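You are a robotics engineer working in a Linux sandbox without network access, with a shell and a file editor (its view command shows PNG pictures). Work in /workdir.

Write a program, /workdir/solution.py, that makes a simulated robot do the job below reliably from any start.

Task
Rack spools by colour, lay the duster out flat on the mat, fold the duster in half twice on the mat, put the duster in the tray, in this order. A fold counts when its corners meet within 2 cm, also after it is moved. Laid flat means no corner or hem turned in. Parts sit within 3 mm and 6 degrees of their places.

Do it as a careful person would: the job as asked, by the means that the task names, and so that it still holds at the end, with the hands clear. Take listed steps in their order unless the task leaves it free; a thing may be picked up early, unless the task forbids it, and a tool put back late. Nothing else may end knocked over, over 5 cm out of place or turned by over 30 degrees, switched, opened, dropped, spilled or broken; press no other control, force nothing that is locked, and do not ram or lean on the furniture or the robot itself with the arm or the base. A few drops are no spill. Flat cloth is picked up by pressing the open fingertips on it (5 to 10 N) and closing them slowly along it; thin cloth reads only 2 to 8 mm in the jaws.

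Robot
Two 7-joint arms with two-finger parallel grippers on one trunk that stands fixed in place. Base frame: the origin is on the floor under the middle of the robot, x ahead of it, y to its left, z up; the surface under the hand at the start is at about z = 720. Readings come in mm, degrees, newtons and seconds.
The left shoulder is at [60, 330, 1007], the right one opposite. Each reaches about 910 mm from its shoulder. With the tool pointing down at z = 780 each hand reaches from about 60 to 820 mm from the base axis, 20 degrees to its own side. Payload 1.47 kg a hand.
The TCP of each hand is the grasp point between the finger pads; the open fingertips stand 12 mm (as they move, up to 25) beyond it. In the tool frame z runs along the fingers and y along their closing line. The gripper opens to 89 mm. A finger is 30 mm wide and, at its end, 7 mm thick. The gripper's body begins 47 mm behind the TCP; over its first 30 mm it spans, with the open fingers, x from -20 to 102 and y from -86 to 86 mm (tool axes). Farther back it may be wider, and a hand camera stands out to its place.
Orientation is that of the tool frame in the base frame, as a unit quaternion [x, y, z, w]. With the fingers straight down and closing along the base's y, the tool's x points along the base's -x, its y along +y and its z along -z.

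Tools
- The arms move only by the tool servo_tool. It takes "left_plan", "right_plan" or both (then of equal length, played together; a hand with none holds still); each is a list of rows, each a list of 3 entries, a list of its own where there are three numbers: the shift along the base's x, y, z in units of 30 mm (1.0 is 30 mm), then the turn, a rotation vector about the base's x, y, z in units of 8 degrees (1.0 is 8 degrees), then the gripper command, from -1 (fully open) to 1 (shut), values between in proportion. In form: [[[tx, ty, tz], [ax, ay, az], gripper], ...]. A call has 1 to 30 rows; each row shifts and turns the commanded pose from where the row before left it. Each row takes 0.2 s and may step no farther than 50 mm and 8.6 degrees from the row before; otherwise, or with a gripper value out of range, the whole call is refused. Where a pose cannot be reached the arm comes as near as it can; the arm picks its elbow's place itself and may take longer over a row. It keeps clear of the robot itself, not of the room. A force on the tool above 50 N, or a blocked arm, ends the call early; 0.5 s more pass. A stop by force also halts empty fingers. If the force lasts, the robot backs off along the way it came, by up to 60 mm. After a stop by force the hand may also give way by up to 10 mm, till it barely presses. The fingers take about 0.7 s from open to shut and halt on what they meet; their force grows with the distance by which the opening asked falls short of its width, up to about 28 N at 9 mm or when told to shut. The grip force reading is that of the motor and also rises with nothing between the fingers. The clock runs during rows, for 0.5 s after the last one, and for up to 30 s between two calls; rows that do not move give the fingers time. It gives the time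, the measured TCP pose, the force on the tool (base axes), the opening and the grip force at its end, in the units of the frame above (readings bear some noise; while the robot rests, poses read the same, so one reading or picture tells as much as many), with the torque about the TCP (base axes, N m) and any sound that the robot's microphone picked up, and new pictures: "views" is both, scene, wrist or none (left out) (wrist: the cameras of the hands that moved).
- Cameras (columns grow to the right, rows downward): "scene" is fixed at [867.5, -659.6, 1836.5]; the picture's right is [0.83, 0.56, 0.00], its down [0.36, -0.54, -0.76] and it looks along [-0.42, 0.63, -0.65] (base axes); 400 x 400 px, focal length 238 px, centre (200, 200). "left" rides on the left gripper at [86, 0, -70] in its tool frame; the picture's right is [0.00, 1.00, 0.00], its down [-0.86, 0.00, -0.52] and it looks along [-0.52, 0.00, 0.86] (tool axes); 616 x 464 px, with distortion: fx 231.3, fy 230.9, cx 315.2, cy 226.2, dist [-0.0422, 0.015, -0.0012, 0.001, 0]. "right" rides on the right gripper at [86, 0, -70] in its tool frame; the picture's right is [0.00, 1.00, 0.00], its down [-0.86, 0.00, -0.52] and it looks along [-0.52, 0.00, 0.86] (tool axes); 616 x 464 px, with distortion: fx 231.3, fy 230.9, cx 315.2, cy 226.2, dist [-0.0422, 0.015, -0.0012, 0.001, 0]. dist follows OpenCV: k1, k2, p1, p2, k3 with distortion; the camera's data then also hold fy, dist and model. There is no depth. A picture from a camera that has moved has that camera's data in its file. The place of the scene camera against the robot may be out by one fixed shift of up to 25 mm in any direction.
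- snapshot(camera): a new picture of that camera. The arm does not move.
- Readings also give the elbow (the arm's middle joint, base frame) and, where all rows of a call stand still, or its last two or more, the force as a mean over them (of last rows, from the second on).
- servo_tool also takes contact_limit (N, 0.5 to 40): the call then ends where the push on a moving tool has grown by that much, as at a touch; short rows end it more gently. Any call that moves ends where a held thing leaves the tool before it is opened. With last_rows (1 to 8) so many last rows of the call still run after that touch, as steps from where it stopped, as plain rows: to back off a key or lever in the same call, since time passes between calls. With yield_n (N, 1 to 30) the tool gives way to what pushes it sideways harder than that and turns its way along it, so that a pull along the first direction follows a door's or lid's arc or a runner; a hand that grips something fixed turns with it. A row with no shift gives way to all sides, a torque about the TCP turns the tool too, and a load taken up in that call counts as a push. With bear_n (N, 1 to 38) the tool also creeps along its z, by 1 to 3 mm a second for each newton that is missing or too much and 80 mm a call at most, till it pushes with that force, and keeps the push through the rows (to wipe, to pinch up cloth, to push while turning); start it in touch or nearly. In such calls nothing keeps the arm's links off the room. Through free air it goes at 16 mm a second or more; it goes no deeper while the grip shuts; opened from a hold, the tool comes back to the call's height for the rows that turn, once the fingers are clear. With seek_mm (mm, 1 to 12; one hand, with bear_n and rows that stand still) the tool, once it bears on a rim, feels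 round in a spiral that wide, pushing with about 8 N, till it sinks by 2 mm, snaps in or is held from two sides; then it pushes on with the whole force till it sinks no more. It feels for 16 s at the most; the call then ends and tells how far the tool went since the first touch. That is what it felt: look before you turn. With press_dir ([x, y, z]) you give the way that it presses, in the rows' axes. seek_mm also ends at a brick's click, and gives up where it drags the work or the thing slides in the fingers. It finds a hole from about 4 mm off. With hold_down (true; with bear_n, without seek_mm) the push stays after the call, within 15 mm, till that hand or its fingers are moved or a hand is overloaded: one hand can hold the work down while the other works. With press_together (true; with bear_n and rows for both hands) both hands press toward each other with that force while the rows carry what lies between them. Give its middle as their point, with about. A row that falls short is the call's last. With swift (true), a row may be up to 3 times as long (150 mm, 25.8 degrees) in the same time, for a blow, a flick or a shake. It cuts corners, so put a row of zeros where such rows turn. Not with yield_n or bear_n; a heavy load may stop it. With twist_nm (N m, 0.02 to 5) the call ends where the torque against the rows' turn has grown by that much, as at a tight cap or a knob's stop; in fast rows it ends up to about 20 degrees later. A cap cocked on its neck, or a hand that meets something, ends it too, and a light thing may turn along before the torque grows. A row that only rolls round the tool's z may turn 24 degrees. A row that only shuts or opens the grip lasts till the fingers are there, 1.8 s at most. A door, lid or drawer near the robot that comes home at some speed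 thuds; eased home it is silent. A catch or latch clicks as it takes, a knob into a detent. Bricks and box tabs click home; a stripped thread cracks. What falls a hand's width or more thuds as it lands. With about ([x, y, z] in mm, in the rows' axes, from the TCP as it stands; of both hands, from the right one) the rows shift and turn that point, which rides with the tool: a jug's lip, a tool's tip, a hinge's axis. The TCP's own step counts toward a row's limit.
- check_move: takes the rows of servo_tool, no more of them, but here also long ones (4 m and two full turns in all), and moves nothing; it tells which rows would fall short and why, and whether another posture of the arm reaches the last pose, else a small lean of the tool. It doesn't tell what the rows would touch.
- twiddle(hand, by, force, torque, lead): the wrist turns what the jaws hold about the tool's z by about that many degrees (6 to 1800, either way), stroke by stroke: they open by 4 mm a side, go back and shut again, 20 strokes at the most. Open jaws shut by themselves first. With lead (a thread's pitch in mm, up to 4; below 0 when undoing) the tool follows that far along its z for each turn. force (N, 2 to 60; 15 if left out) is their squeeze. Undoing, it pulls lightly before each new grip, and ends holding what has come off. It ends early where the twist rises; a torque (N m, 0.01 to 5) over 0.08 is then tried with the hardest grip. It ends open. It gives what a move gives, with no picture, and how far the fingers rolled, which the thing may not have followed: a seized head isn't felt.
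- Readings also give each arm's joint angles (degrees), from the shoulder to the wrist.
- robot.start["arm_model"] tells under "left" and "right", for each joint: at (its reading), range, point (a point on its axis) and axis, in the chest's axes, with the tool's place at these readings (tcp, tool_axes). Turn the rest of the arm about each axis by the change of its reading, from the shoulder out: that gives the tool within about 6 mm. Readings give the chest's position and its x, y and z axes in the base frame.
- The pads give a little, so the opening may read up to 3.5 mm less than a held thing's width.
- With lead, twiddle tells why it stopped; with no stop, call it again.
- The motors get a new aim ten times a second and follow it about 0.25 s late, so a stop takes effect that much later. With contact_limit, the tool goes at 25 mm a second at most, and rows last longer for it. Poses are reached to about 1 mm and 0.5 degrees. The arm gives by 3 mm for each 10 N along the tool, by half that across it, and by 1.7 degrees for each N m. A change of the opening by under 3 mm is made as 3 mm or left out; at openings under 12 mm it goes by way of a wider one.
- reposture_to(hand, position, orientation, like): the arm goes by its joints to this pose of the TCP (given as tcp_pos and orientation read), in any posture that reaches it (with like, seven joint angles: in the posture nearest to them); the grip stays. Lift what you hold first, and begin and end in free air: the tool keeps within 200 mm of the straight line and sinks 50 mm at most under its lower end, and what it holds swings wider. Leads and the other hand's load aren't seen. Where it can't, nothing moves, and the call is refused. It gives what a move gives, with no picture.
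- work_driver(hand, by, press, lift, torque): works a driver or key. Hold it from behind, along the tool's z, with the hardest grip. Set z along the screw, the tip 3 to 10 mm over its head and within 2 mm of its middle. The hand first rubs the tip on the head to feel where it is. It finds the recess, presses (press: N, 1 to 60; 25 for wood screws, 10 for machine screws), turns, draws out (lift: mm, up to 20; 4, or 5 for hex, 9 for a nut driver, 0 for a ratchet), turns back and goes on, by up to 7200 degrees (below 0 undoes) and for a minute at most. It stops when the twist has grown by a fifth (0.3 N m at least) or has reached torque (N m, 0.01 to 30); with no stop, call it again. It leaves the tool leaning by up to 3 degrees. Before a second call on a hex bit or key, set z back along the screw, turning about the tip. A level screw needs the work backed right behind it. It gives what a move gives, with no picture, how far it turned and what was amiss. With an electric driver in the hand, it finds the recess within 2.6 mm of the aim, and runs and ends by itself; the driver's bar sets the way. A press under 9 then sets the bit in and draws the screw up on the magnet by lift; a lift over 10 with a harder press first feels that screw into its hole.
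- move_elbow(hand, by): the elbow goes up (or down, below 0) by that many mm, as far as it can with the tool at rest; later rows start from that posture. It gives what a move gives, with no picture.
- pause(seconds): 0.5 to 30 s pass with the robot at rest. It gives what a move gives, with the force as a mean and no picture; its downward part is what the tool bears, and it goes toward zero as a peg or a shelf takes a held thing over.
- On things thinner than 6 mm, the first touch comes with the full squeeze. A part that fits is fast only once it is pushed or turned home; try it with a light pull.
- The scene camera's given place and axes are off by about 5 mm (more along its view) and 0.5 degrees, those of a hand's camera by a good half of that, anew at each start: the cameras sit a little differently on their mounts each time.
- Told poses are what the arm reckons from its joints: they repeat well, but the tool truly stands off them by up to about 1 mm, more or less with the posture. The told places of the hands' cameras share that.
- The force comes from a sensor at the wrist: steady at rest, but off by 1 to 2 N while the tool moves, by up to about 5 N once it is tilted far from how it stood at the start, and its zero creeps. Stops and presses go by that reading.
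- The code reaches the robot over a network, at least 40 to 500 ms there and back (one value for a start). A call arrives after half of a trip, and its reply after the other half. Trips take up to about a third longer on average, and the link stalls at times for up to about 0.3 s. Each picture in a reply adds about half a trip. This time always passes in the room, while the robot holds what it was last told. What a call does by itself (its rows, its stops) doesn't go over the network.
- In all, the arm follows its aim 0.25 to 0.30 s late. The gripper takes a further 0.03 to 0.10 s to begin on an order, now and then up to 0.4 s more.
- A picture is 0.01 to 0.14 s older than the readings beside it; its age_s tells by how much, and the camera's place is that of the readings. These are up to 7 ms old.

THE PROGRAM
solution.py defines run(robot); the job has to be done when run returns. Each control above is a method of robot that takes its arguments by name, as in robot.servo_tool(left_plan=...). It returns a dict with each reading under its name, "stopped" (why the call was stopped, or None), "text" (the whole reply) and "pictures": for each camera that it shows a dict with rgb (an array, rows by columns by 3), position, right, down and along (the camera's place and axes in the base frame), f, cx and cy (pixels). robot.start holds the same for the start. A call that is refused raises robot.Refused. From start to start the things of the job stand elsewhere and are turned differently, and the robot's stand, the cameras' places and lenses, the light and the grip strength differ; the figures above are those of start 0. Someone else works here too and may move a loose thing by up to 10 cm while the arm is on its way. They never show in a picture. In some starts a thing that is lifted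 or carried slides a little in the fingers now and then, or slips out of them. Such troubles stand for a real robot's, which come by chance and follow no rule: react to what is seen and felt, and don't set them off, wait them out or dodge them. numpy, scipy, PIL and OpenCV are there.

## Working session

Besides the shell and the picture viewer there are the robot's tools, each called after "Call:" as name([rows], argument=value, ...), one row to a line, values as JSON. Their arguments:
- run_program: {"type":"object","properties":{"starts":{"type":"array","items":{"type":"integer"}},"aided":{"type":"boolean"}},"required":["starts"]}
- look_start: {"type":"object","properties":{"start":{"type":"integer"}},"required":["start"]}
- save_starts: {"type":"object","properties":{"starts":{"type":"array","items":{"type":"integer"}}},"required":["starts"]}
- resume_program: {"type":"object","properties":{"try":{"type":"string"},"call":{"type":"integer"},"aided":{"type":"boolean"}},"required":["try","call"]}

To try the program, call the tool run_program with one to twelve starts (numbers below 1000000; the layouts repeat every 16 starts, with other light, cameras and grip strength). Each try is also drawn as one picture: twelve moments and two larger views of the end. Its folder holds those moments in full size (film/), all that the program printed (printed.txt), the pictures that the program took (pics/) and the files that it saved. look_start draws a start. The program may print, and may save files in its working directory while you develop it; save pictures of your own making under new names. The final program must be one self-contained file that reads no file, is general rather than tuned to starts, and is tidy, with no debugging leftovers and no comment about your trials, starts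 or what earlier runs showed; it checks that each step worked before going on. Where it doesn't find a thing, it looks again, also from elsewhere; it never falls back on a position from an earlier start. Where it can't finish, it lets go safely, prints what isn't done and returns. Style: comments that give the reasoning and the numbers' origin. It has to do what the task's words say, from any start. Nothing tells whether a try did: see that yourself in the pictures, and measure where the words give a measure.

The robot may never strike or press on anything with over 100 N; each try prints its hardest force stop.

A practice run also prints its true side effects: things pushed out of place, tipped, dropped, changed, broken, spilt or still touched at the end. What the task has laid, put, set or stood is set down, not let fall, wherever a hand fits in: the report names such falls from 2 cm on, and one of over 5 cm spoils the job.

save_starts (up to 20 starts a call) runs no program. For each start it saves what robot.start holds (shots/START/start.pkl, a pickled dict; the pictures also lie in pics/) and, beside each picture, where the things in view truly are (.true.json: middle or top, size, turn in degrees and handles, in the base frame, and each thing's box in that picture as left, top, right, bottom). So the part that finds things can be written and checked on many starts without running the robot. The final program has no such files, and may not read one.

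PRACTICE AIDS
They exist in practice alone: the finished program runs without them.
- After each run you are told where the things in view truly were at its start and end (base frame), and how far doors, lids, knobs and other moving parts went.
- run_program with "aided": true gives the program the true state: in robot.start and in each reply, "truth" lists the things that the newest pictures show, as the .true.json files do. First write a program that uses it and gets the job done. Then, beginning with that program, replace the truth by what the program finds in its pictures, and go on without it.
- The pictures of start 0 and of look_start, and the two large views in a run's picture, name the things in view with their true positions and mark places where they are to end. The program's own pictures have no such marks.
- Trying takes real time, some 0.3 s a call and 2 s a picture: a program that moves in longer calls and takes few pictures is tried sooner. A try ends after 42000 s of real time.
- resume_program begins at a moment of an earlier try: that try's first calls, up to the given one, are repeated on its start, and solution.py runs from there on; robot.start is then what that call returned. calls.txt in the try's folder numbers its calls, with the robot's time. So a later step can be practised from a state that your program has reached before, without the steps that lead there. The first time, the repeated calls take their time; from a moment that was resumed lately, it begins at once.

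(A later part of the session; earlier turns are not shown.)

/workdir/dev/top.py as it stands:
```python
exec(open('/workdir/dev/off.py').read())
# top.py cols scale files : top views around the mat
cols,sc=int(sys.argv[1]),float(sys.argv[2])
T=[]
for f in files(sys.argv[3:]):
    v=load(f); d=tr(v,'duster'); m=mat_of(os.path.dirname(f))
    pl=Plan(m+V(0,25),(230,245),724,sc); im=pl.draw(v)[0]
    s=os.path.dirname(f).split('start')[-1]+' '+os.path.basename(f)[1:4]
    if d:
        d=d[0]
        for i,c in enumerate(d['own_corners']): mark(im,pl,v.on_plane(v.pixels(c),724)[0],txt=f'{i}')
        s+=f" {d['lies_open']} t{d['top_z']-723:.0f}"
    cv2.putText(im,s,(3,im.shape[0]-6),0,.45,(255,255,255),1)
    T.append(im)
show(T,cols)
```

Call:
run_program(starts=[0,1,2,3,4,5,6,7,8,10,11,14], aided=true)

```text
start 0: the program ran to its end; ended at 462 s after 183 calls; force stops 0; side effects: none; picture: runs/086_start0/film.png
truly, at the start (base frame, mm): spool middle [555.0, -374.0, 746.0], turned -101.0 degrees; spool middle [434.0, -334.0, 746.0], turned -98.0 degrees; spool middle [573.0, -455.0, 746.0], turned 7.0 degrees; spool middle [548.0, -297.0, 746.0], turned 128.0 degrees; spool middle [487.0, -427.0, 746.0], turned 179.0 degrees; spool middle [679.0, -333.0, 746.0], turned 95.0 degrees; duster middle [516.0, 349.0, 737.0], its own corners [[547.0, 467.0, 721.0], [516.0, 372.0, 720.0], [438.0, 277.0, 721.0], [550.0, 338.0, 721.0]], 26% lying open; mat top [600.0, 25.0, 723.0], turned -90.0 degrees; duster tray top [730.0, 350.0, 724.0], turned -90.0 degrees; spool rack middle [605.0, -205.0, 749.0], turned -90.0 degrees
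truly, at the end (base frame, mm): spool middle [555.0, -374.0, 746.0], turned -101.0 degrees; spool middle [434.0, -334.0, 746.0], turned -98.0 degrees; spool middle [573.0, -455.0, 746.0], turned 7.0 degrees; spool middle [548.0, -297.0, 746.0], turned 128.0 degrees; spool middle [487.0, -427.0, 746.0], turned 179.0 degrees; spool middle [679.0, -333.0, 746.0], turned 95.0 degrees; duster middle [605.0, 53.0, 724.0], its own corners [[751.0, 192.0, 724.0], [455.0, 191.0, 724.0], [461.0, -87.0, 724.0], [758.0, -78.0, 725.0]], 100% lying open; mat top [600.0, 25.0, 723.0], turned -90.0 degrees; duster tray top [730.0, 350.0, 724.0], turned -90.0 degrees; spool rack middle [605.0, -205.0, 749.0], turned -90.0 degrees; tray middle [730.0, 350.0, 731.0], turned -90.0 degrees

start 1: the program ran to its end; ended at 468 s after 196 calls; force stops 0; side effects: none; picture: runs/086_start1/film.png
truly, at the start (base frame, mm): spool middle [497.0, -447.0, 746.0], turned 165.0 degrees; spool middle [385.0, -355.0, 746.0], turned -16.0 degrees; spool middle [783.0, -370.0, 746.0], turned -13.0 degrees; spool middle [495.0, -372.0, 746.0], turned -16.0 degrees; spool middle [385.0, -494.0, 746.0], turned 31.0 degrees; spool middle [656.0, -367.0, 746.0], turned 25.0 degrees; duster middle [410.0, 348.0, 737.0], its own corners [[468.0, 441.0, 721.0], [402.0, 365.0, 721.0], [420.0, 306.0, 767.0], [471.0, 401.0, 721.0]], 31% lying open; mat top [550.0, -25.0, 723.0], turned -90.0 degrees; duster tray top [680.0, 300.0, 724.0], turned -90.0 degrees; spool rack middle [555.0, -255.0, 749.0], turned -90.0 degrees; tray middle [680.0, 300.0, 731.0], turned -90.0 degrees
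truly, at the end (base frame, mm): spool middle [497.0, -447.0, 746.0], turned 165.0 degrees; spool middle [385.0, -355.0, 746.0], turned -16.0 degrees; spool middle [783.0, -370.0, 746.0], turned -13.0 degrees; spool middle [495.0, -372.0, 746.0], turned -16.0 degrees; spool middle [385.0, -494.0, 746.0], turned 31.0 degrees; spool middle [656.0, -367.0, 746.0], turned 25.0 degrees; duster middle [569.0, 0.0, 724.0], its own corners [[435.0, 154.0, 726.0], [428.0, -142.0, 724.0], [702.0, -155.0, 724.0], [711.0, 142.0, 725.0]], 100% lying open; mat top [550.0, -25.0, 723.0], turned -90.0 degrees; duster tray top [680.0, 300.0, 724.0], turned -90.0 degrees; spool rack middle [555.0, -255.0, 749.0], turned -90.0 degrees; tray middle [680.0, 300.0, 731.0], turned -90.0 degrees

start 2: the program ran to its end; ended at 563 s after 206 calls; force stops 0; side effects: none; picture: runs/086_start2/film.png
truly, at the start (base frame, mm): spool middle [562.0, -565.0, 746.0], turned 124.0 degrees; spool middle [540.0, -404.0, 746.0], turned 77.0 degrees; spool middle [751.0, -514.0, 746.0], turned 25.0 degrees; spool middle [634.0, -402.0, 746.0], turned 117.0 degrees; spool middle [551.0, -484.0, 746.0], turned 31.0 degrees; spool middle [758.0, -404.0, 746.0], turned -158.0 degrees; duster middle [507.0, 302.0, 739.0], its own corners [[547.0, 394.0, 721.0], [494.0, 308.0, 721.0], [549.0, 285.0, 727.0], [549.0, 359.0, 721.0]], 28% lying open; mat top [650.0, -75.0, 723.0], turned -90.0 degrees; duster tray top [780.0, 250.0, 724.0], turned -90.0 degrees
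truly, at the end (base frame, mm): spool middle [562.0, -565.0, 746.0], turned 124.0 degrees; spool middle [540.0, -404.0, 746.0], turned 77.0 degrees; spool middle [751.0, -514.0, 746.0], turned 25.0 degrees; spool middle [634.0, -402.0, 746.0], turned 117.0 degrees; spool middle [551.0, -484.0, 746.0], turned 31.0 degrees; spool middle [758.0, -404.0, 746.0], turned -158.0 degrees; duster middle [527.0, -40.0, 728.0], its own corners [[485.0, 158.0, 725.0], [634.0, -82.0, 724.0], [508.0, -237.0, 724.0], [645.0, -15.0, 727.0]], 42% lying open; mat top [650.0, -75.0, 723.0], turned -90.0 degrees; duster tray top [780.0, 250.0, 724.0], turned -90.0 degrees; tray middle [780.0, 250.0, 731.0], turned -90.0 degrees; spool rack middle [655.0, -305.0, 749.0], turned -90.0 degrees

start 3: the program ran to its end; ended at 446 s after 181 calls; force stops 0; side effects: none; picture: runs/086_start3/film.png
truly, at the start (base frame, mm): spool middle [563.0, -403.0, 746.0], turned -93.0 degrees; spool middle [347.0, -368.0, 746.0], turned 15.0 degrees; spool middle [748.0, -323.0, 746.0], turned -6.0 degrees; spool middle [472.0, -347.0, 746.0], turned -165.0 degrees; spool middle [420.0, -489.0, 746.0], turned -128.0 degrees; spool middle [665.0, -339.0, 746.0], turned 116.0 degrees; duster middle [406.0, 361.0, 737.0], its own corners [[440.0, 469.0, 721.0], [406.0, 383.0, 720.0], [395.0, 326.0, 755.0], [460.0, 416.0, 721.0]], 24% lying open; mat top [500.0, -25.0, 723.0], turned -90.0 degrees; duster tray top [630.0, 300.0, 724.0], turned -90.0 degrees; tray middle [630.0, 300.0, 731.0], turned -90.0 degrees; blue shorts middle [504.0, -798.0, 740.0], its own corners (two of the hem, then the upper outer ends) [[566.0, -874.0, 751.0], [466.0, -805.0, 721.0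], [569.0, -786.0, 722.0], [542.0, -893.0, 730.0]], the middle of its top edge [614.0, -854.0, 723.0], 25% lying open
truly, at the end (base frame, mm): spool middle [563.0, -403.0, 746.0], turned -93.0 degrees; spool middle [347.0, -368.0, 746.0], turned 15.0 degrees; spool middle [748.0, -323.0, 746.0], turned -6.0 degrees; spool middle [472.0, -347.0, 746.0], turned -165.0 degrees; spool middle [420.0, -489.0, 746.0], turned -128.0 degrees; spool middle [665.0, -339.0, 746.0], turned 116.0 degrees; duster middle [550.0, -46.0, 733.0], its own corners [[535.0, -172.0, 724.0], [597.0, -67.0, 732.0], [684.0, -78.0, 724.0], [458.0, 29.0, 734.0]], 35% lying open; mat top [500.0, -25.0, 723.0], turned -90.0 degrees; duster tray top [630.0, 300.0, 724.0], turned -90.0 degrees; spool rack middle [505.0, -255.0, 749.0], turned -90.0 degrees; tray middle [630.0, 300.0, 731.0], turned -90.0 degrees
truly, parts that move: window handle turns from 0 (shut) to 90 (open) degrees: 0 at the start, 0 to 0 on the way, 0 at the end

start 4: the program ran to its end; ended at 576 s after 221 calls; force stops 0; side effects: none; picture: runs/086_start4/film.png
truly, at the start (base frame, mm): spool middle [510.0, -461.0, 746.0], turned 159.0 degrees; spool middle [386.0, -313.0, 746.0], turned -1.0 degrees; spool middle [672.0, -303.0, 746.0], turned -86.0 degrees; spool middle [484.0, -289.0, 746.0], turned 120.0 degrees; spool middle [366.0, -381.0, 746.0], turned 179.0 degrees; spool middle [589.0, -316.0, 746.0], turned 19.0 degrees; duster middle [408.0, 374.0, 735.0], its own corners [[455.0, 475.0, 721.0], [380.0, 384.0, 721.0], [398.0, 354.0, 762.0], [457.0, 437.0, 721.0]], 29% lying open; mat top [500.0, 25.0, 723.0], turned -90.0 degrees; duster tray top [630.0,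 350.0, 724.0], turned -90.0 degrees; spool rack middle [505.0, -205.0, 749.0], turned -90.0 degrees; tray middle [630.0, 350.0, 731.0], turned -90.0 degrees
truly, at the end (base frame, mm): spool middle [510.0, -461.0, 746.0], turned 159.0 degrees; spool middle [386.0, -313.0, 746.0], turned -1.0 degrees; spool middle [672.0, -303.0, 746.0], turned -86.0 degrees; spool middle [484.0, -289.0, 746.0], turned 120.0 degrees; spool middle [366.0, -381.0, 746.0], turned 179.0 degrees; spool middle [589.0, -316.0, 746.0], turned 19.0 degrees; duster middle [591.0, -12.0, 734.0], its own corners [[751.0, 36.0, 721.0], [603.0, -55.0, 751.0], [574.0, -160.0, 727.0], [496.0, 87.0, 724.0]], 42% lying open; mat top [500.0, 25.0, 723.0], turned -90.0 degrees; duster tray top [630.0, 350.0, 724.0], turned -90.0 degrees; spool rack middle [505.0, -205.0, 749.0], turned -90.0 degrees; tray middle [630.0, 350.0, 731.0], turned -90.0 degrees

start 5: the program ran to its end; ended at 377 s after 159 calls; force stops 0; side effects: none; picture: runs/086_start5/film.png
truly, at the start (base frame, mm): spool middle [522.0, -315.0, 746.0], turned -111.0 degrees; spool middle [424.0, -279.0, 746.0], turned -122.0 degrees; spool middle [685.0, -358.0, 746.0], turned -49.0 degrees; spool middle [543.0, -240.0, 746.0], turned 153.0 degrees; spool middle [435.0, -370.0, 746.0], turned -135.0 degrees; spool middle [701.0, -268.0, 746.0], turned 61.0 degrees; duster middle [481.0, 428.0, 734.0], its own corners [[506.0, 545.0, 721.0], [475.0, 458.0, 720.0], [448.0, 404.0, 741.0], [557.0, 490.0, 721.0]], 31% lying open; mat top [600.0, 75.0, 723.0], turned -90.0 degrees; duster tray top [730.0, 400.0, 724.0], turned -90.0 degrees; spool rack middle [605.0, -155.0, 749.0], turned -90.0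 degrees
truly, at the end (base frame, mm): spool middle [522.0, -315.0, 746.0], turned -111.0 degrees; spool middle [424.0, -279.0, 746.0], turned -122.0 degrees; spool middle [685.0, -358.0, 746.0], turned -49.0 degrees; spool middle [543.0, -240.0, 746.0], turned 153.0 degrees; spool middle [435.0, -370.0, 746.0], turned -135.0 degrees; spool middle [701.0, -268.0, 746.0], turned 61.0 degrees; duster middle [566.0, 67.0, 728.0], its own corners [[699.0, 194.0, 724.0], [632.0, -46.0, 724.0], [440.0, -69.0, 724.0], [496.0, 203.0, 724.0]], 74% lying open; mat top [600.0, 75.0, 723.0], turned -90.0 degrees; duster tray top [730.0, 400.0, 724.0], turned -90.0 degrees; spool rack middle [605.0, -155.0, 749.0], turned -90.0 degrees; tray middle [730.0, 400.0, 731.0], turned -90.0 degrees

start 6: the program ran to its end; ended at 519 s after 220 calls; force stops 0; side effects: none; picture: runs/086_start6/film.png
truly, at the start (base frame, mm): spool middle [538.0, -297.0, 746.0], turned 76.0 degrees; spool middle [386.0, -131.0, 746.0], turned 117.0 degrees; spool middle [701.0, -138.0, 746.0], turned -4.0 degrees; spool middle [538.0, -93.0, 746.0], turned -4.0 degrees; spool middle [434.0, -238.0, 746.0], turned 172.0 degrees; spool middle [615.0, -104.0, 746.0], turned -5.0 degrees; duster middle [411.0, 517.0, 736.0], its own corners [[448.0, 635.0, 721.0], [405.0, 545.0, 721.0], [372.0, 500.0, 722.0], [468.0, 520.0, 721.0]], 27% lying open; mat top [550.0, 225.0, 723.0], turned -90.0 degrees; duster tray top [680.0, 550.0, 724.0], turned -90.0 degrees; spool rack middle [555.0, -5.0, 749.0], turned -90.0 degrees; tray middle [680.0, 550.0, 731.0], turned -90.0 degrees
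truly, at the end (base frame, mm): spool middle [538.0, -297.0, 746.0], turned 76.0 degrees; spool middle [386.0, -131.0, 746.0], turned 117.0 degrees; spool middle [701.0, -138.0, 746.0], turned -4.0 degrees; spool middle [538.0, -93.0, 746.0], turned -4.0 degrees; spool middle [434.0, -238.0, 746.0], turned 172.0 degrees; spool middle [615.0, -104.0, 746.0], turned -5.0 degrees; duster middle [625.0, 177.0, 733.0], its own corners [[792.0, 166.0, 724.0], [543.0, 290.0, 724.0], [538.0, 52.0, 728.0], [620.0, 182.0, 762.0]], 43% lying open; mat top [550.0, 225.0, 723.0], turned -90.0 degrees; duster tray top [680.0, 550.0, 724.0], turned -90.0 degrees; spool rack middle [555.0, -5.0, 749.0], turned -90.0 degrees; tray middle [680.0, 550.0, 731.0], turned -90.0 degrees

start 7: the program ran to its end; ended at 444 s after 191 calls; force stops 0; side effects: none; picture: runs/086_start7/film.png
truly, at the start (base frame, mm): spool middle [483.0, -452.0, 746.0], turned 108.0 degrees; spool middle [353.0, -293.0, 746.0], turned 57.0 degrees; spool middle [713.0, -294.0, 746.0], turned 6.0 degrees; spool middle [509.0, -341.0, 746.0], turned 80.0 degrees; spool middle [339.0, -384.0, 746.0], turned -34.0 degrees; spool middle [633.0, -335.0, 746.0], turned -97.0 degrees; duster middle [392.0, 336.0, 736.0], its own corners [[381.0, 451.0, 721.0], [368.0, 342.0, 721.0], [392.0, 291.0, 771.0], [406.0, 389.0, 721.0]], 31% lying open; mat top [500.0, 25.0, 723.0], turned -90.0 degrees; duster tray top [630.0, 350.0, 724.0], turned -90.0 degrees; spool rack middle [505.0, -205.0, 749.0], turned -90.0 degrees; tray middle [630.0, 350.0, 731.0], turned -90.0 degrees
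truly, at the end (base frame, mm): spool middle [483.0, -452.0, 746.0], turned 108.0 degrees; spool middle [353.0, -293.0, 746.0], turned 57.0 degrees; spool middle [713.0, -294.0, 746.0], turned 6.0 degrees; spool middle [509.0, -341.0, 746.0], turned 80.0 degrees; spool middle [339.0, -384.0, 746.0], turned -34.0 degrees; spool middle [633.0, -335.0, 746.0], turned -97.0 degrees; duster middle [520.0, 32.0, 724.0], its own corners [[657.0, 178.0, 734.0], [363.0, 164.0, 724.0], [380.0, -114.0, 725.0], [675.0, -97.0, 729.0]], 100% lying open; mat top [500.0, 25.0, 723.0], turned -90.0 degrees; duster tray top [630.0, 350.0, 724.0], turned -90.0 degrees; spool rack middle [505.0, -205.0, 749.0], turned -90.0 degrees; tray middle [630.0, 350.0, 731.0], turned -90.0 degrees

start 8: the program ran to its end; ended at 654 s after 263 calls; force stops 0; side effects: none; picture: runs/086_start8/film.png
truly, at the start (base frame, mm): spool middle [644.0, -417.0, 746.0], turned -157.0 degrees; spool middle [454.0, -283.0, 746.0], turned 86.0 degrees; spool middle [756.0, -411.0, 746.0], turned -52.0 degrees; spool middle [586.0, -322.0, 746.0], turned -12.0 degrees; spool middle [454.0, -362.0, 746.0], turned -89.0 degrees; spool middle [745.0, -305.0, 746.0], turned 12.0 degrees; duster middle [458.0, 367.0, 737.0], its own corners [[512.0, 455.0, 721.0], [474.0, 385.0, 721.0], [469.0, 346.0, 742.0], [512.0, 395.0, 721.0]], 29% lying open; mat top [600.0, 25.0, 723.0], turned -90.0 degrees; duster tray top [730.0, 350.0, 724.0], turned -90.0 degrees; spool rack middle [605.0, -205.0, 749.0], turned -90.0 degrees; tray middle [730.0, 350.0, 731.0], turned -90.0 degrees
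truly, at the end (base frame, mm): spool middle [644.0, -417.0, 746.0], turned -157.0 degrees; spool middle [454.0, -283.0, 746.0], turned 86.0 degrees; spool middle [756.0, -411.0, 746.0], turned -52.0 degrees; spool middle [586.0, -322.0, 746.0], turned -12.0 degrees; spool middle [454.0, -362.0, 746.0], turned -89.0 degrees; spool middle [745.0, -305.0, 746.0], turned 12.0 degrees; duster middle [624.0, 43.0, 724.0], its own corners [[500.0, -115.0, 724.0], [476.0, 182.0, 726.0], [749.0, 200.0, 730.0], [771.0, -93.0, 729.0]], 100% lying open; mat top [600.0, 25.0, 723.0], turned -90.0 degrees; duster tray top [730.0, 350.0, 724.0], turned -90.0 degrees; spool rack middle [605.0, -205.0, 749.0], turned -90.0 degrees; tray middle [730.0, 350.0, 731.0], turned -90.0 degrees

start 10: the program ran to its end; ended at 499 s after 191 calls; force stops 0; side effects: none; picture: runs/086_start10/film.png
truly, at the start (base frame, mm): spool middle [609.0, -655.0, 746.0], turned 136.0 degrees; spool middle [555.0, -522.0, 746.0], turned 24.0 degrees; spool middle [749.0, -522.0, 746.0], turned -54.0 degrees; spool middle [621.0, -441.0, 746.0], turned -47.0 degrees; spool middle [431.0, -492.0, 746.0], turned 68.0 degrees; spool middle [746.0, -436.0, 746.0], turned -6.0 degrees; duster middle [477.0, 170.0, 737.0], its own corners [[490.0, 282.0, 721.0], [451.0, 180.0, 721.0], [462.0, 145.0, 766.0], [538.0, 214.0, 721.0]], 27% lying open; mat top [600.0, -125.0, 723.0], turned -90.0 degrees; duster tray top [730.0, 200.0, 724.0], turned -90.0 degrees; spool rack middle [605.0, -355.0, 749.0], turned -90.0 degrees; tray middle [730.0, 200.0, 731.0], turned -90.0 degrees
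truly, at the end (base frame, mm): spool middle [609.0, -655.0, 746.0], turned 136.0 degrees; spool middle [555.0, -522.0, 746.0], turned 24.0 degrees; spool middle [749.0, -522.0, 746.0], turned -54.0 degrees; spool middle [621.0, -441.0, 746.0], turned -47.0 degrees; spool middle [431.0, -492.0, 746.0], turned 68.0 degrees; spool middle [746.0, -436.0, 746.0], turned -6.0 degrees; duster middle [641.0, -69.0, 734.0], its own corners [[681.0, -17.0, 751.0], [558.0, 45.0, 724.0], [568.0, -195.0, 728.0], [779.0, -95.0, 724.0]], 42% lying open; mat top [600.0, -125.0, 723.0], turned -90.0 degrees; duster tray top [730.0, 200.0, 724.0], turned -90.0 degrees; spool rack middle [605.0, -355.0, 749.0], turned -90.0 degrees; tray middle [730.0, 200.0, 731.0], turned -90.0 degrees

start 11: the program ran to its end; ended at 468 s after 174 calls; force stops 0; side effects: none; picture: runs/086_start11/film.png
truly, at the start (base frame, mm): spool middle [610.0, -389.0, 746.0], turned -89.0 degrees; spool middle [414.0, -291.0, 746.0], turned -18.0 degrees; spool middle [787.0, -328.0, 746.0], turned 146.0 degrees; spool middle [569.0, -296.0, 746.0], turned -144.0 degrees; spool middle [489.0, -465.0, 746.0], turned -87.0 degrees; spool middle [681.0, -312.0, 746.0], turned 56.0 degrees; duster middle [410.0, 350.0, 736.0], its own corners [[454.0, 450.0, 721.0], [416.0, 365.0, 721.0], [423.0, 323.0, 723.0], [474.0, 393.0, 722.0]], 30% lying open; mat top [550.0, 25.0, 723.0], turned -90.0 degrees; duster tray top [680.0, 350.0, 724.0], turned -90.0 degrees; blue shorts middle [554.0, -748.0, 740.0], its own corners (two of the hem, then the upper outer ends) [[616.0, -824.0, 751.0], [516.0, -755.0, 721.0], [619.0, -736.0, 722.0], [592.0, -843.0, 730.0]], the middle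 of its top edge [664.0, -804.0, 723.0], 25% lying open; tray middle [680.0, 350.0, 731.0], turned -90.0 degrees
truly, at the end (base frame, mm): spool middle [610.0, -389.0, 746.0], turned -89.0 degrees; spool middle [414.0, -291.0, 746.0], turned -18.0 degrees; spool middle [787.0, -328.0, 746.0], turned 146.0 degrees; spool middle [569.0, -296.0, 746.0], turned -144.0 degrees; spool middle [489.0, -465.0, 746.0], turned -87.0 degrees; spool middle [681.0, -312.0, 746.0], turned 56.0 degrees; duster middle [621.0, -21.0, 732.0], its own corners [[544.0, -172.0, 739.0], [653.0, -36.0, 751.0], [796.0, 19.0, 723.0], [510.0, 82.0, 725.0]], 46% lying open; mat top [550.0, 25.0, 723.0], turned -90.0 degrees; duster tray top [680.0, 350.0, 724.0], turned -90.0 degrees; spool rack middle [555.0, -205.0, 749.0], turned -90.0 degrees; tray middle [680.0, 350.0, 731.0], turned -90.0 degrees

start 14: the program ran to its end; ended at 558 s after 220 calls; force stops 0; side effects: none; picture: runs/086_start14/film.png
truly, at the start (base frame, mm): spool middle [627.0, -548.0, 746.0], turned 79.0 degrees; spool middle [446.0, -415.0, 746.0], turned 162.0 degrees; spool middle [702.0, -487.0, 746.0], turned 165.0 degrees; spool middle [541.0, -431.0, 746.0], turned -19.0 degrees; spool middle [522.0, -529.0, 746.0], turned -68.0 degrees; spool middle [669.0, -396.0, 746.0], turned 56.0 degrees; duster middle [467.0, 296.0, 738.0], its own corners [[511.0, 394.0, 721.0], [449.0, 295.0, 721.0], [495.0, 272.0, 721.0], [494.0, 350.0, 722.0]], 27% lying open; mat top [600.0, -75.0, 723.0], turned -90.0 degrees; duster tray top [730.0, 250.0, 724.0], turned -90.0 degrees; spool rack middle [605.0, -305.0, 749.0], turned -90.0 degrees
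truly, at the end (base frame, mm): spool middle [627.0, -548.0, 746.0], turned 79.0 degrees; spool middle [446.0, -415.0, 746.0], turned 162.0 degrees; spool middle [702.0, -487.0, 746.0], turned 165.0 degrees; spool middle [541.0, -431.0, 746.0], turned -19.0 degrees; spool middle [522.0, -529.0, 746.0], turned -68.0 degrees; spool middle [669.0, -396.0, 746.0], turned 56.0 degrees; duster middle [659.0, -100.0, 734.0], its own corners [[715.0, -184.0, 726.0], [703.0, -130.0, 740.0], [781.0, -67.0, 724.0], [584.0, -79.0, 740.0]], 29% lying open; mat top [600.0, -75.0, 723.0], turned -90.0 degrees; duster tray top [730.0, 250.0, 724.0], turned -90.0 degrees; spool rack middle [605.0, -305.0, 749.0], turned -90.0 degrees; tray middle [730.0, 250.0, 731.0], turned -90.0 degrees
```

```bash
cd /workdir; cp src/c_cloth.py dev/c_cloth_086.py; python3 dev/sm.py 086
```

```text
== 0:
  @10 .26 g2.1 len379 g2.4 span400 tri@42 adv59 g2.4 @67=.96/f10 p13 @74=1.0/f3 FLAT
  @80 1.0 * relay g2.1 g2.4 @103=.97/f12 p13 @110=1.0/f2 FLAT
  @116 1.0 * relay g2.4 g2.4 @140=.96/f21 p13 @147=1.0/f3 FLAT
  @153 1.0 * relay g2.1 g2.4 @176=.98/f21 p13 @183=1.0/f3 FLAT
== 1:
  @10 .31 g2.0 len373 g2.7 span388 tri@42 adv19 adv45 g2.3 @75=.93/f24 p13 @82=.98/f14 p02 @89=1.0/f13 * free3 g2.0 @102=.52/f123 X(duster does not come flat)
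  @107 .52 g0.4 g2.3 len352 g2.0 span378 tri@145 adv54 g1.2 g2.0 @175=.92/f20 p13 @182=.92/f19 p02 @189=.98/f9 p13 @196=1.0/f3 FLAT
== 2:
  @9 .28 g2.6 len358 g0.0 g2.6 span364 len381 g1.9 len372 g2.9 span390 tri@78 adv57 g1.9 @104=.92/f51 p13 @111=.99/f4 FLAT
  @116 .99 * relay g2.6 g2.6 @139=.9/f62 p13 @146=.96/f40 p02 @153=.97/f39 * free1 g1.9 @166=.37/f96 X(duster does not come flat)
  @173 .37 g2.6 len348 g2.9 span392 tri@198 ~200 R 29 5 ~201 R 5 4 ~202 R 3 3 ~203 R 3 -9 X(a hand has no room for its move) ~203 L 3 3 ~206 R 14 4
== 3:
  @10 .24 g2.5 len379 g2.8 span399 tri@43 adv38 adv65 g2.5 @76=.92/f34 p13 @83=.97/f13 p02 @90=.98/f14 * free1 g2.0 @103=.44/f108 X(duster does not come flat)
  @110 .44 g2.0 len377 g2.5 span394 tri@136 adv51 g2.8 @161=.93/f37 p13 @168=.97/f40 * free1 g2.0 @181=.35/f106 X(duster does not come flat)
== 4:
  @10 .29 g2.0 len382 g2.4 span396 tri@42 adv56 g2.0 @67=.95/f46 p13 @74=1.0/f3 FLAT
  @81 1.0 * relay g6.0 g2.4 @104=.92/f62 p13 @111=.93/f66 * free1 g6.0 @124=.33/f116 X(duster does not come flat)
  @130 .33 g2.7 len364 g2.0 span393 tri@155 ~160 R 15 3 ~161 R 4 4 adv19 ~167 R 15 8 adv30 ~174 R 15 8 adv40 g2.7 @194=.83/f45 p13 @201=.98/f11 p02 @208=.98/f9 * free1 g2.0 @221=.42/f97 X(duster does not come flat)
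== 5:
  @9 .31 g2.0 len382 g2.5 span395 tri@41 adv64 g3.2 @66=.89/f52 p13 @73=.88/f53 * free1 g2.0 @86=.32/f124 X(duster does not come flat)
  @92 .32 g2.0 len346 g2.0 span399 tri@117 adv18 adv52 g2.8 !144 left hand out of reach, approached as far as the arm ca X(out of reach) !145 left hand out of reach, approached as far as the arm ca !146 left hand out of reach, approached as far as the arm ca !149 left hand out of reach, approached as far as the arm ca !150 left hand out of reach, approached as far as the arm ca !151 left hand out of reach, approached as far as the arm ca !152 left hand out of reach, approached as far as the arm ca !153 left hand out of reach, approached as far as the arm ca X(duster is not in sight) !155 left hand out of reach, approached as far as the arm ca !156 left hand out of reach, approached as far as the arm ca !157 left hand out of reach, approached as far as the arm ca !158 left hand out of reach, approached as far as the arm ca !159 left hand out of reach, approached as far as the arm ca X(duster is not in sight)
== 6:
  @9 .27 g2.0 len367 g11.6 span395 tri@41 ~44 R 26 3 ~45 R 3 3 ~46 R 0 0 ~47 R 0 0 adv13 adv23 adv24 X(upper corner does not come free)
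  @71 .51 g2.0 len326 g3.2 span381 tri@97 adv14 adv23 adv25 X(upper corner does not come free)
  @128 .41 ~132 L 8 8 ~133 L 7 7 ~134 L 5 5 g2.4 len377 g2.4 span391 tri@161 adv22 adv29 adv52 g2.8 @200=.95/f13 p13 @207=.99/f9 * free1 g2.4 @220=.43/f89 X(duster does not come flat)
== 7:
  @9 .31 g2.0 len382 g2.3 span394 tri@42 adv54 g2.0 @68=.94/f44 p13 @75=1.0/f3 FLAT
  @81 1.0 * relay g2.3 g2.0 @104=.9/f21 p13 @111=1.0/f4 FLAT
  @117 1.0 * relay g7.3 g2.6 @141=.93/f41 p13 @148=1.0/f7 p02 @155=1.0/f2 FLAT
  @161 1.0 * relay g2.0 g2.0 @184=.91/f41 p13 @191=1.0/f5 FLAT
== 8:
  @10 .29 g2.0 len377 g2.5 span394 tri@42 adv64 g2.8 @68=.94/f11 p13 @75=1.0/f2 FLAT
  @81 1.0 * relay g2.0 g2.5 @104=.97/f18 p13 @111=1.0/f3 FLAT
  @117 1.0 * relay g5.6 g2.5 @140=.92/f59 p13 @147=.91/f44 * free1 g2.0 @160=.37/f106 X(duster does not come flat)
  @166 .37 g2.0 len314 g3.6 span333 len351 g2.5 len366 g2.5 span390 tri@223 adv37 adv39 g2.8 @256=.88/f53 p13 @263=1.0/f3 FLAT
== 10:
  @9 .27 g1.6 len385 g2.4 span402 tri@41 adv58 g2.0 !55 stopped in row 7 (left hand): the held thing left the to @67=.37/f77 X(duster does not come flat)
  @73 .37 ~79 L 8 8 g2.0 len324 !97 stopped in row 2 (right hand): the held thing left the t g2.4 span362 len342 g2.0 len361 g2.8 span384 tri@140 adv47 adv66 g2.8 ~168 L 30 4 ~168 R 30 4 ~169 L 3 3 ~169 R 3 3 ~170 L 3 3 ~170 R 3 3 @172=.73/f40 p02 @179=.79/f44 * free2 g1.6 !189 stopped in row 14 (left hand): the held thing left the X(stopped in row 14 (left hand): h)
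== 11:
  @9 .3 g2.3 len355 !32 stopped in row 5 (right hand): the held thing left the t g0.7 g2.0 span362 len385 g2.0 len360 g2.3 span386 tri@78 adv58 g2.9 @104=.94/f40 p13 @111=1.0/f5 p02 @118=1.0/f4 FLAT
  @124 1.0 * relay g2.0 g2.9 @147=.92/f38 p13 @154=1.0/f6 p02 @161=1.0/f5 * free1 g2.3 @174=.46/f120 X(duster does not come flat)
== 14:
  @10 .27 g2.0 len373 g2.4 span394 tri@42 adv41 adv58 g2.4 @74=.93/f46 p13 @81=1.0/f3 FLAT
  @87 1.0 * relay g2.7 g2.4 @111=.9/f51 p13 @118=.98/f36 * free1 g2.7 @131=.4/f90 X(duster does not come flat)
  @137 .4 g2.7 len372 g2.7 span392 tri@163 adv45 adv61 g1.4 g2.7 @200=.74/f50 p13 @207=.95/f45 * free1 g2.7 @220=.29/f98 X(duster does not come flat)
```

```bash
cd /workdir && python3 dev/top.py 4 1.25 086s2:139r,146r 086s3:161r,168r 086s4:104r,111r 086s5:66r,73r 086s8:140r,147r 086s14:111r,118r
```

```text
(no output)
```

View /workdir/dev/v/a.png

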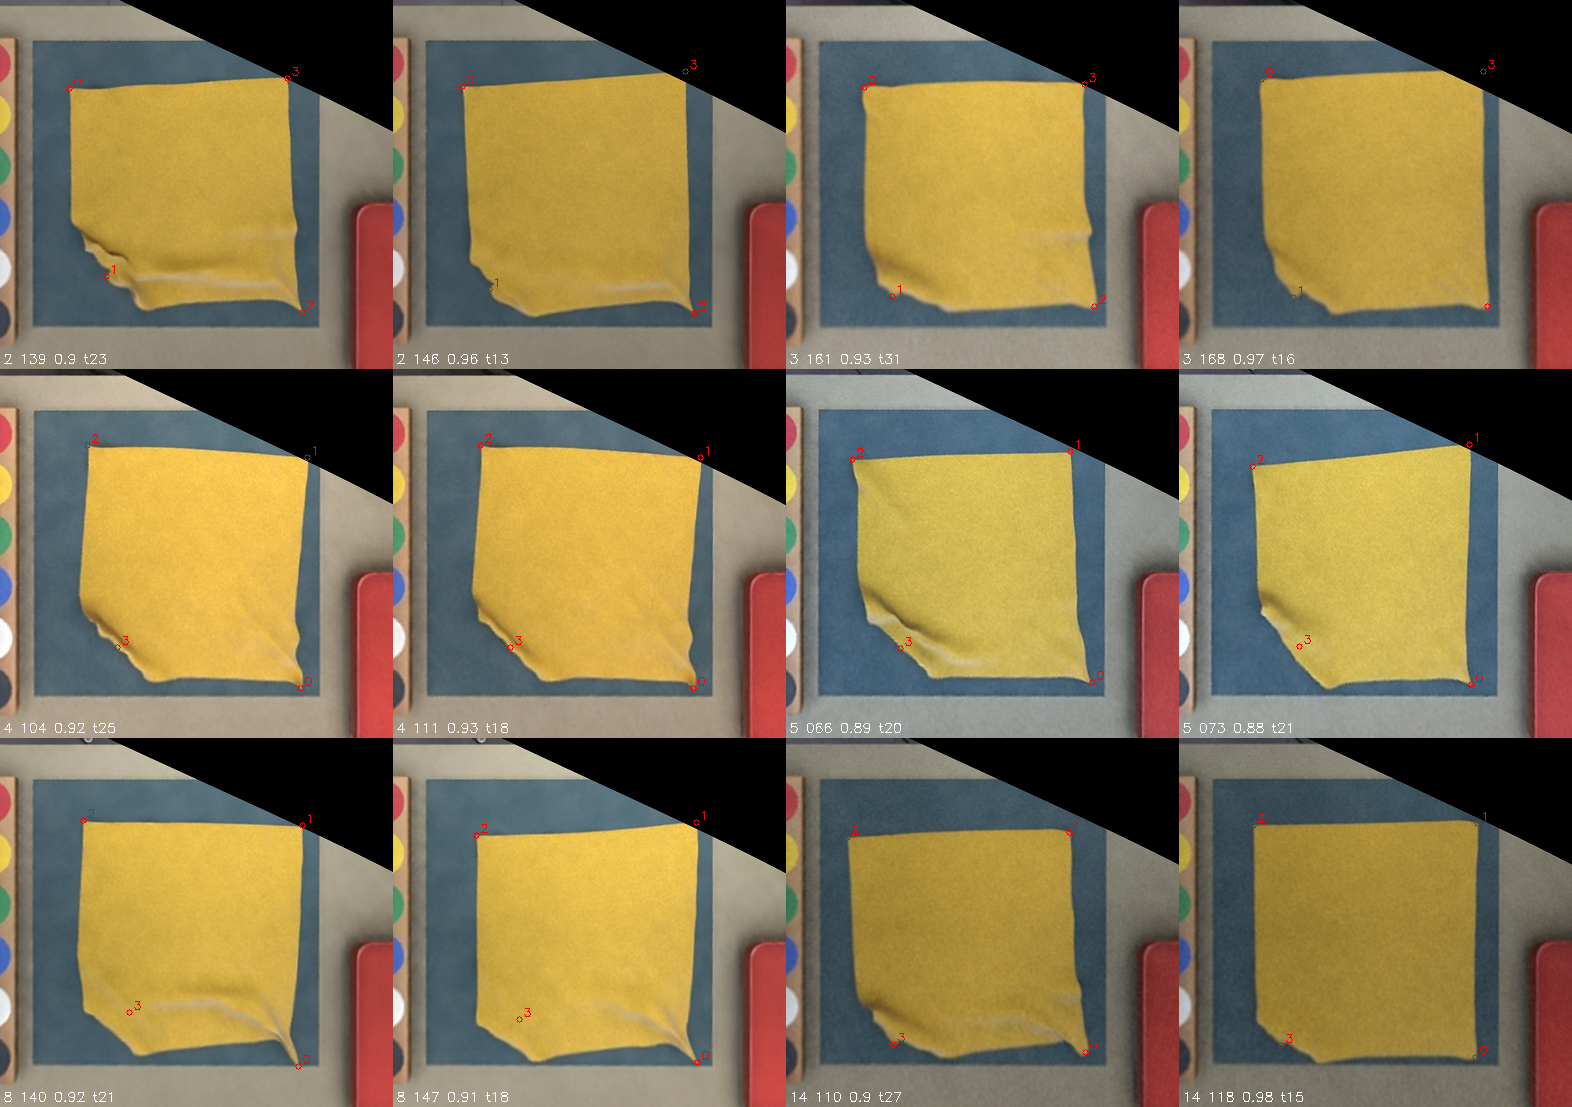

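```bash
cd /workdir && grep -n "14[0-9] \|15[0-3] " runs/086_start5/log.txt | cut -c1-260 | sed -n 1,9p; grep "~ room 20[0-3]" runs/086_start2/log.txt; grep "drag\|~ room 4" runs/086_start6/log.txt | cut -c1-150 | sed -n 2,12p; python3 dev/top.py 4 1.3 086s6:41r,48r,55r,62r,97r,104r,111r,118r 086s4:155r,162r,169r,176r
```

```text
37:[97 t=235] pinch w40 | l [760, 68, 750] y147 l9,-6 F[-1.2, 0.2, 7.0] g2.0
55:[142 t=352] hanging open 0.18 top 1076 [[509,245,1076],[521,3,1009],[465,-48,806],[493,234,846]]
56:   ! 144 left hand out of reach, approached as far as the arm can: row 11 (row 11: joint 7 at its end (1 is at the shoulder); short by 18.0 mm and 2.0 degrees)
57:[144 t=357] TROUBLE out of reach | l [609, 220, 888] y223 l30,-2 F[0.4, -0.7, 0.1] g2.0 | r [608, -18, 867] y-110 l1,21 F[0.3, 0.7, -0.5] g2.5
58:   ! 145 left hand out of reach, approached as far as the arm can: row 1 (row 1: joint 7 at its end (1 is at the shoulder); short by 17.0 mm and 4.0 degrees)
59:   ! 146 left hand out of reach, approached as far as the arm can: row 3 (row 3: joint 7 at its end (1 is at the shoulder); short by 9.0 mm and 0.0 degrees)
60:   ! 149 left hand out of reach, approached as far as the arm can: row 5 (row 5: joint 6 at its end (1 is at the shoulder); short by 7.0 mm and 3.0 degrees)
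61:   ! 150 left hand out of reach, approached as far as the arm can: row 2 (row 2: joint 1, 6 at its end (1 is at the shoulder); short by 28.0 mm and 11.0 degrees)
62:   ! 151 left hand out of reach, approached as far as the arm can: row 1 (row 1: joint 3, 5, 6 at its end (1 is at the shoulder); short by 55.0 mm and 6.0 degrees)
   ~ room 200 right 29 5 [553.0, 25.0, 774.0, 0.0, 0.0, 0.0, 0.0]
   ~ room 201 right 5 4 [553.0, 25.0, 756.0, 0.0, 0.0, 0.0, 0.0]
   ~ room 202 right 3 3 [552.0, 25.0, 751.0, -0.0, 0.0, -0.0, 0.0]
   ~ room 203 right 3 -9 [599.0, 62.0, 748.0, -0.0, 0.0, -0.0, 0.0]
   ~ room 203 left 3 3 [518.0, 143.0, 755.0, 270.0, 0.0, -0.0, 0.0]
   ~ room 44 right 26 3 [492.0, 290.0, 754.0, 0.0, 22.0, 31.0, 0.0]
   ~ room 45 right 3 3 [493.0, 290.0, 755.0, -0.0, 22.0, 31.0, 0.0]
   ~ room 46 right 0 0 [494.0, 292.0, 752.0, -0.0, 22.0, 31.0, 0.0]
[46 t=117] drag | r [535, 336, 752] y-0 l22,31 F[-0.1, 0.7, 0.2] g0.0
   ~ room 47 right 0 0 [535.0, 336.0, 752.0, -0.0, 22.0, 31.0, 0.0]
[53 t=129] drag | r [524, 326, 751] y-0 l17,25 F[-0.3, 0.2, -0.2] g0.0
[60 t=141] drag | r [526, 326, 751] y0 l17,24 F[-0.1, -1.0, 1.1] g0.0
[102 t=253] drag | r [508, 345, 752] y0 l18,26 F[-0.2, 0.2, 0.5] g0.0
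[109 t=266] drag | r [497, 333, 754] y0 l15,23 F[0.0, 0.0, 2.3] g0.0
[116 t=277] drag | r [498, 335, 751] y-0 l15,23 F[-0.2, 0.2, 0.6] g0.0
[133 t=310] drag | l [437, 66, 748] y93 l0,0 F[-1.1, 3.0, 4.5] g0.0
```

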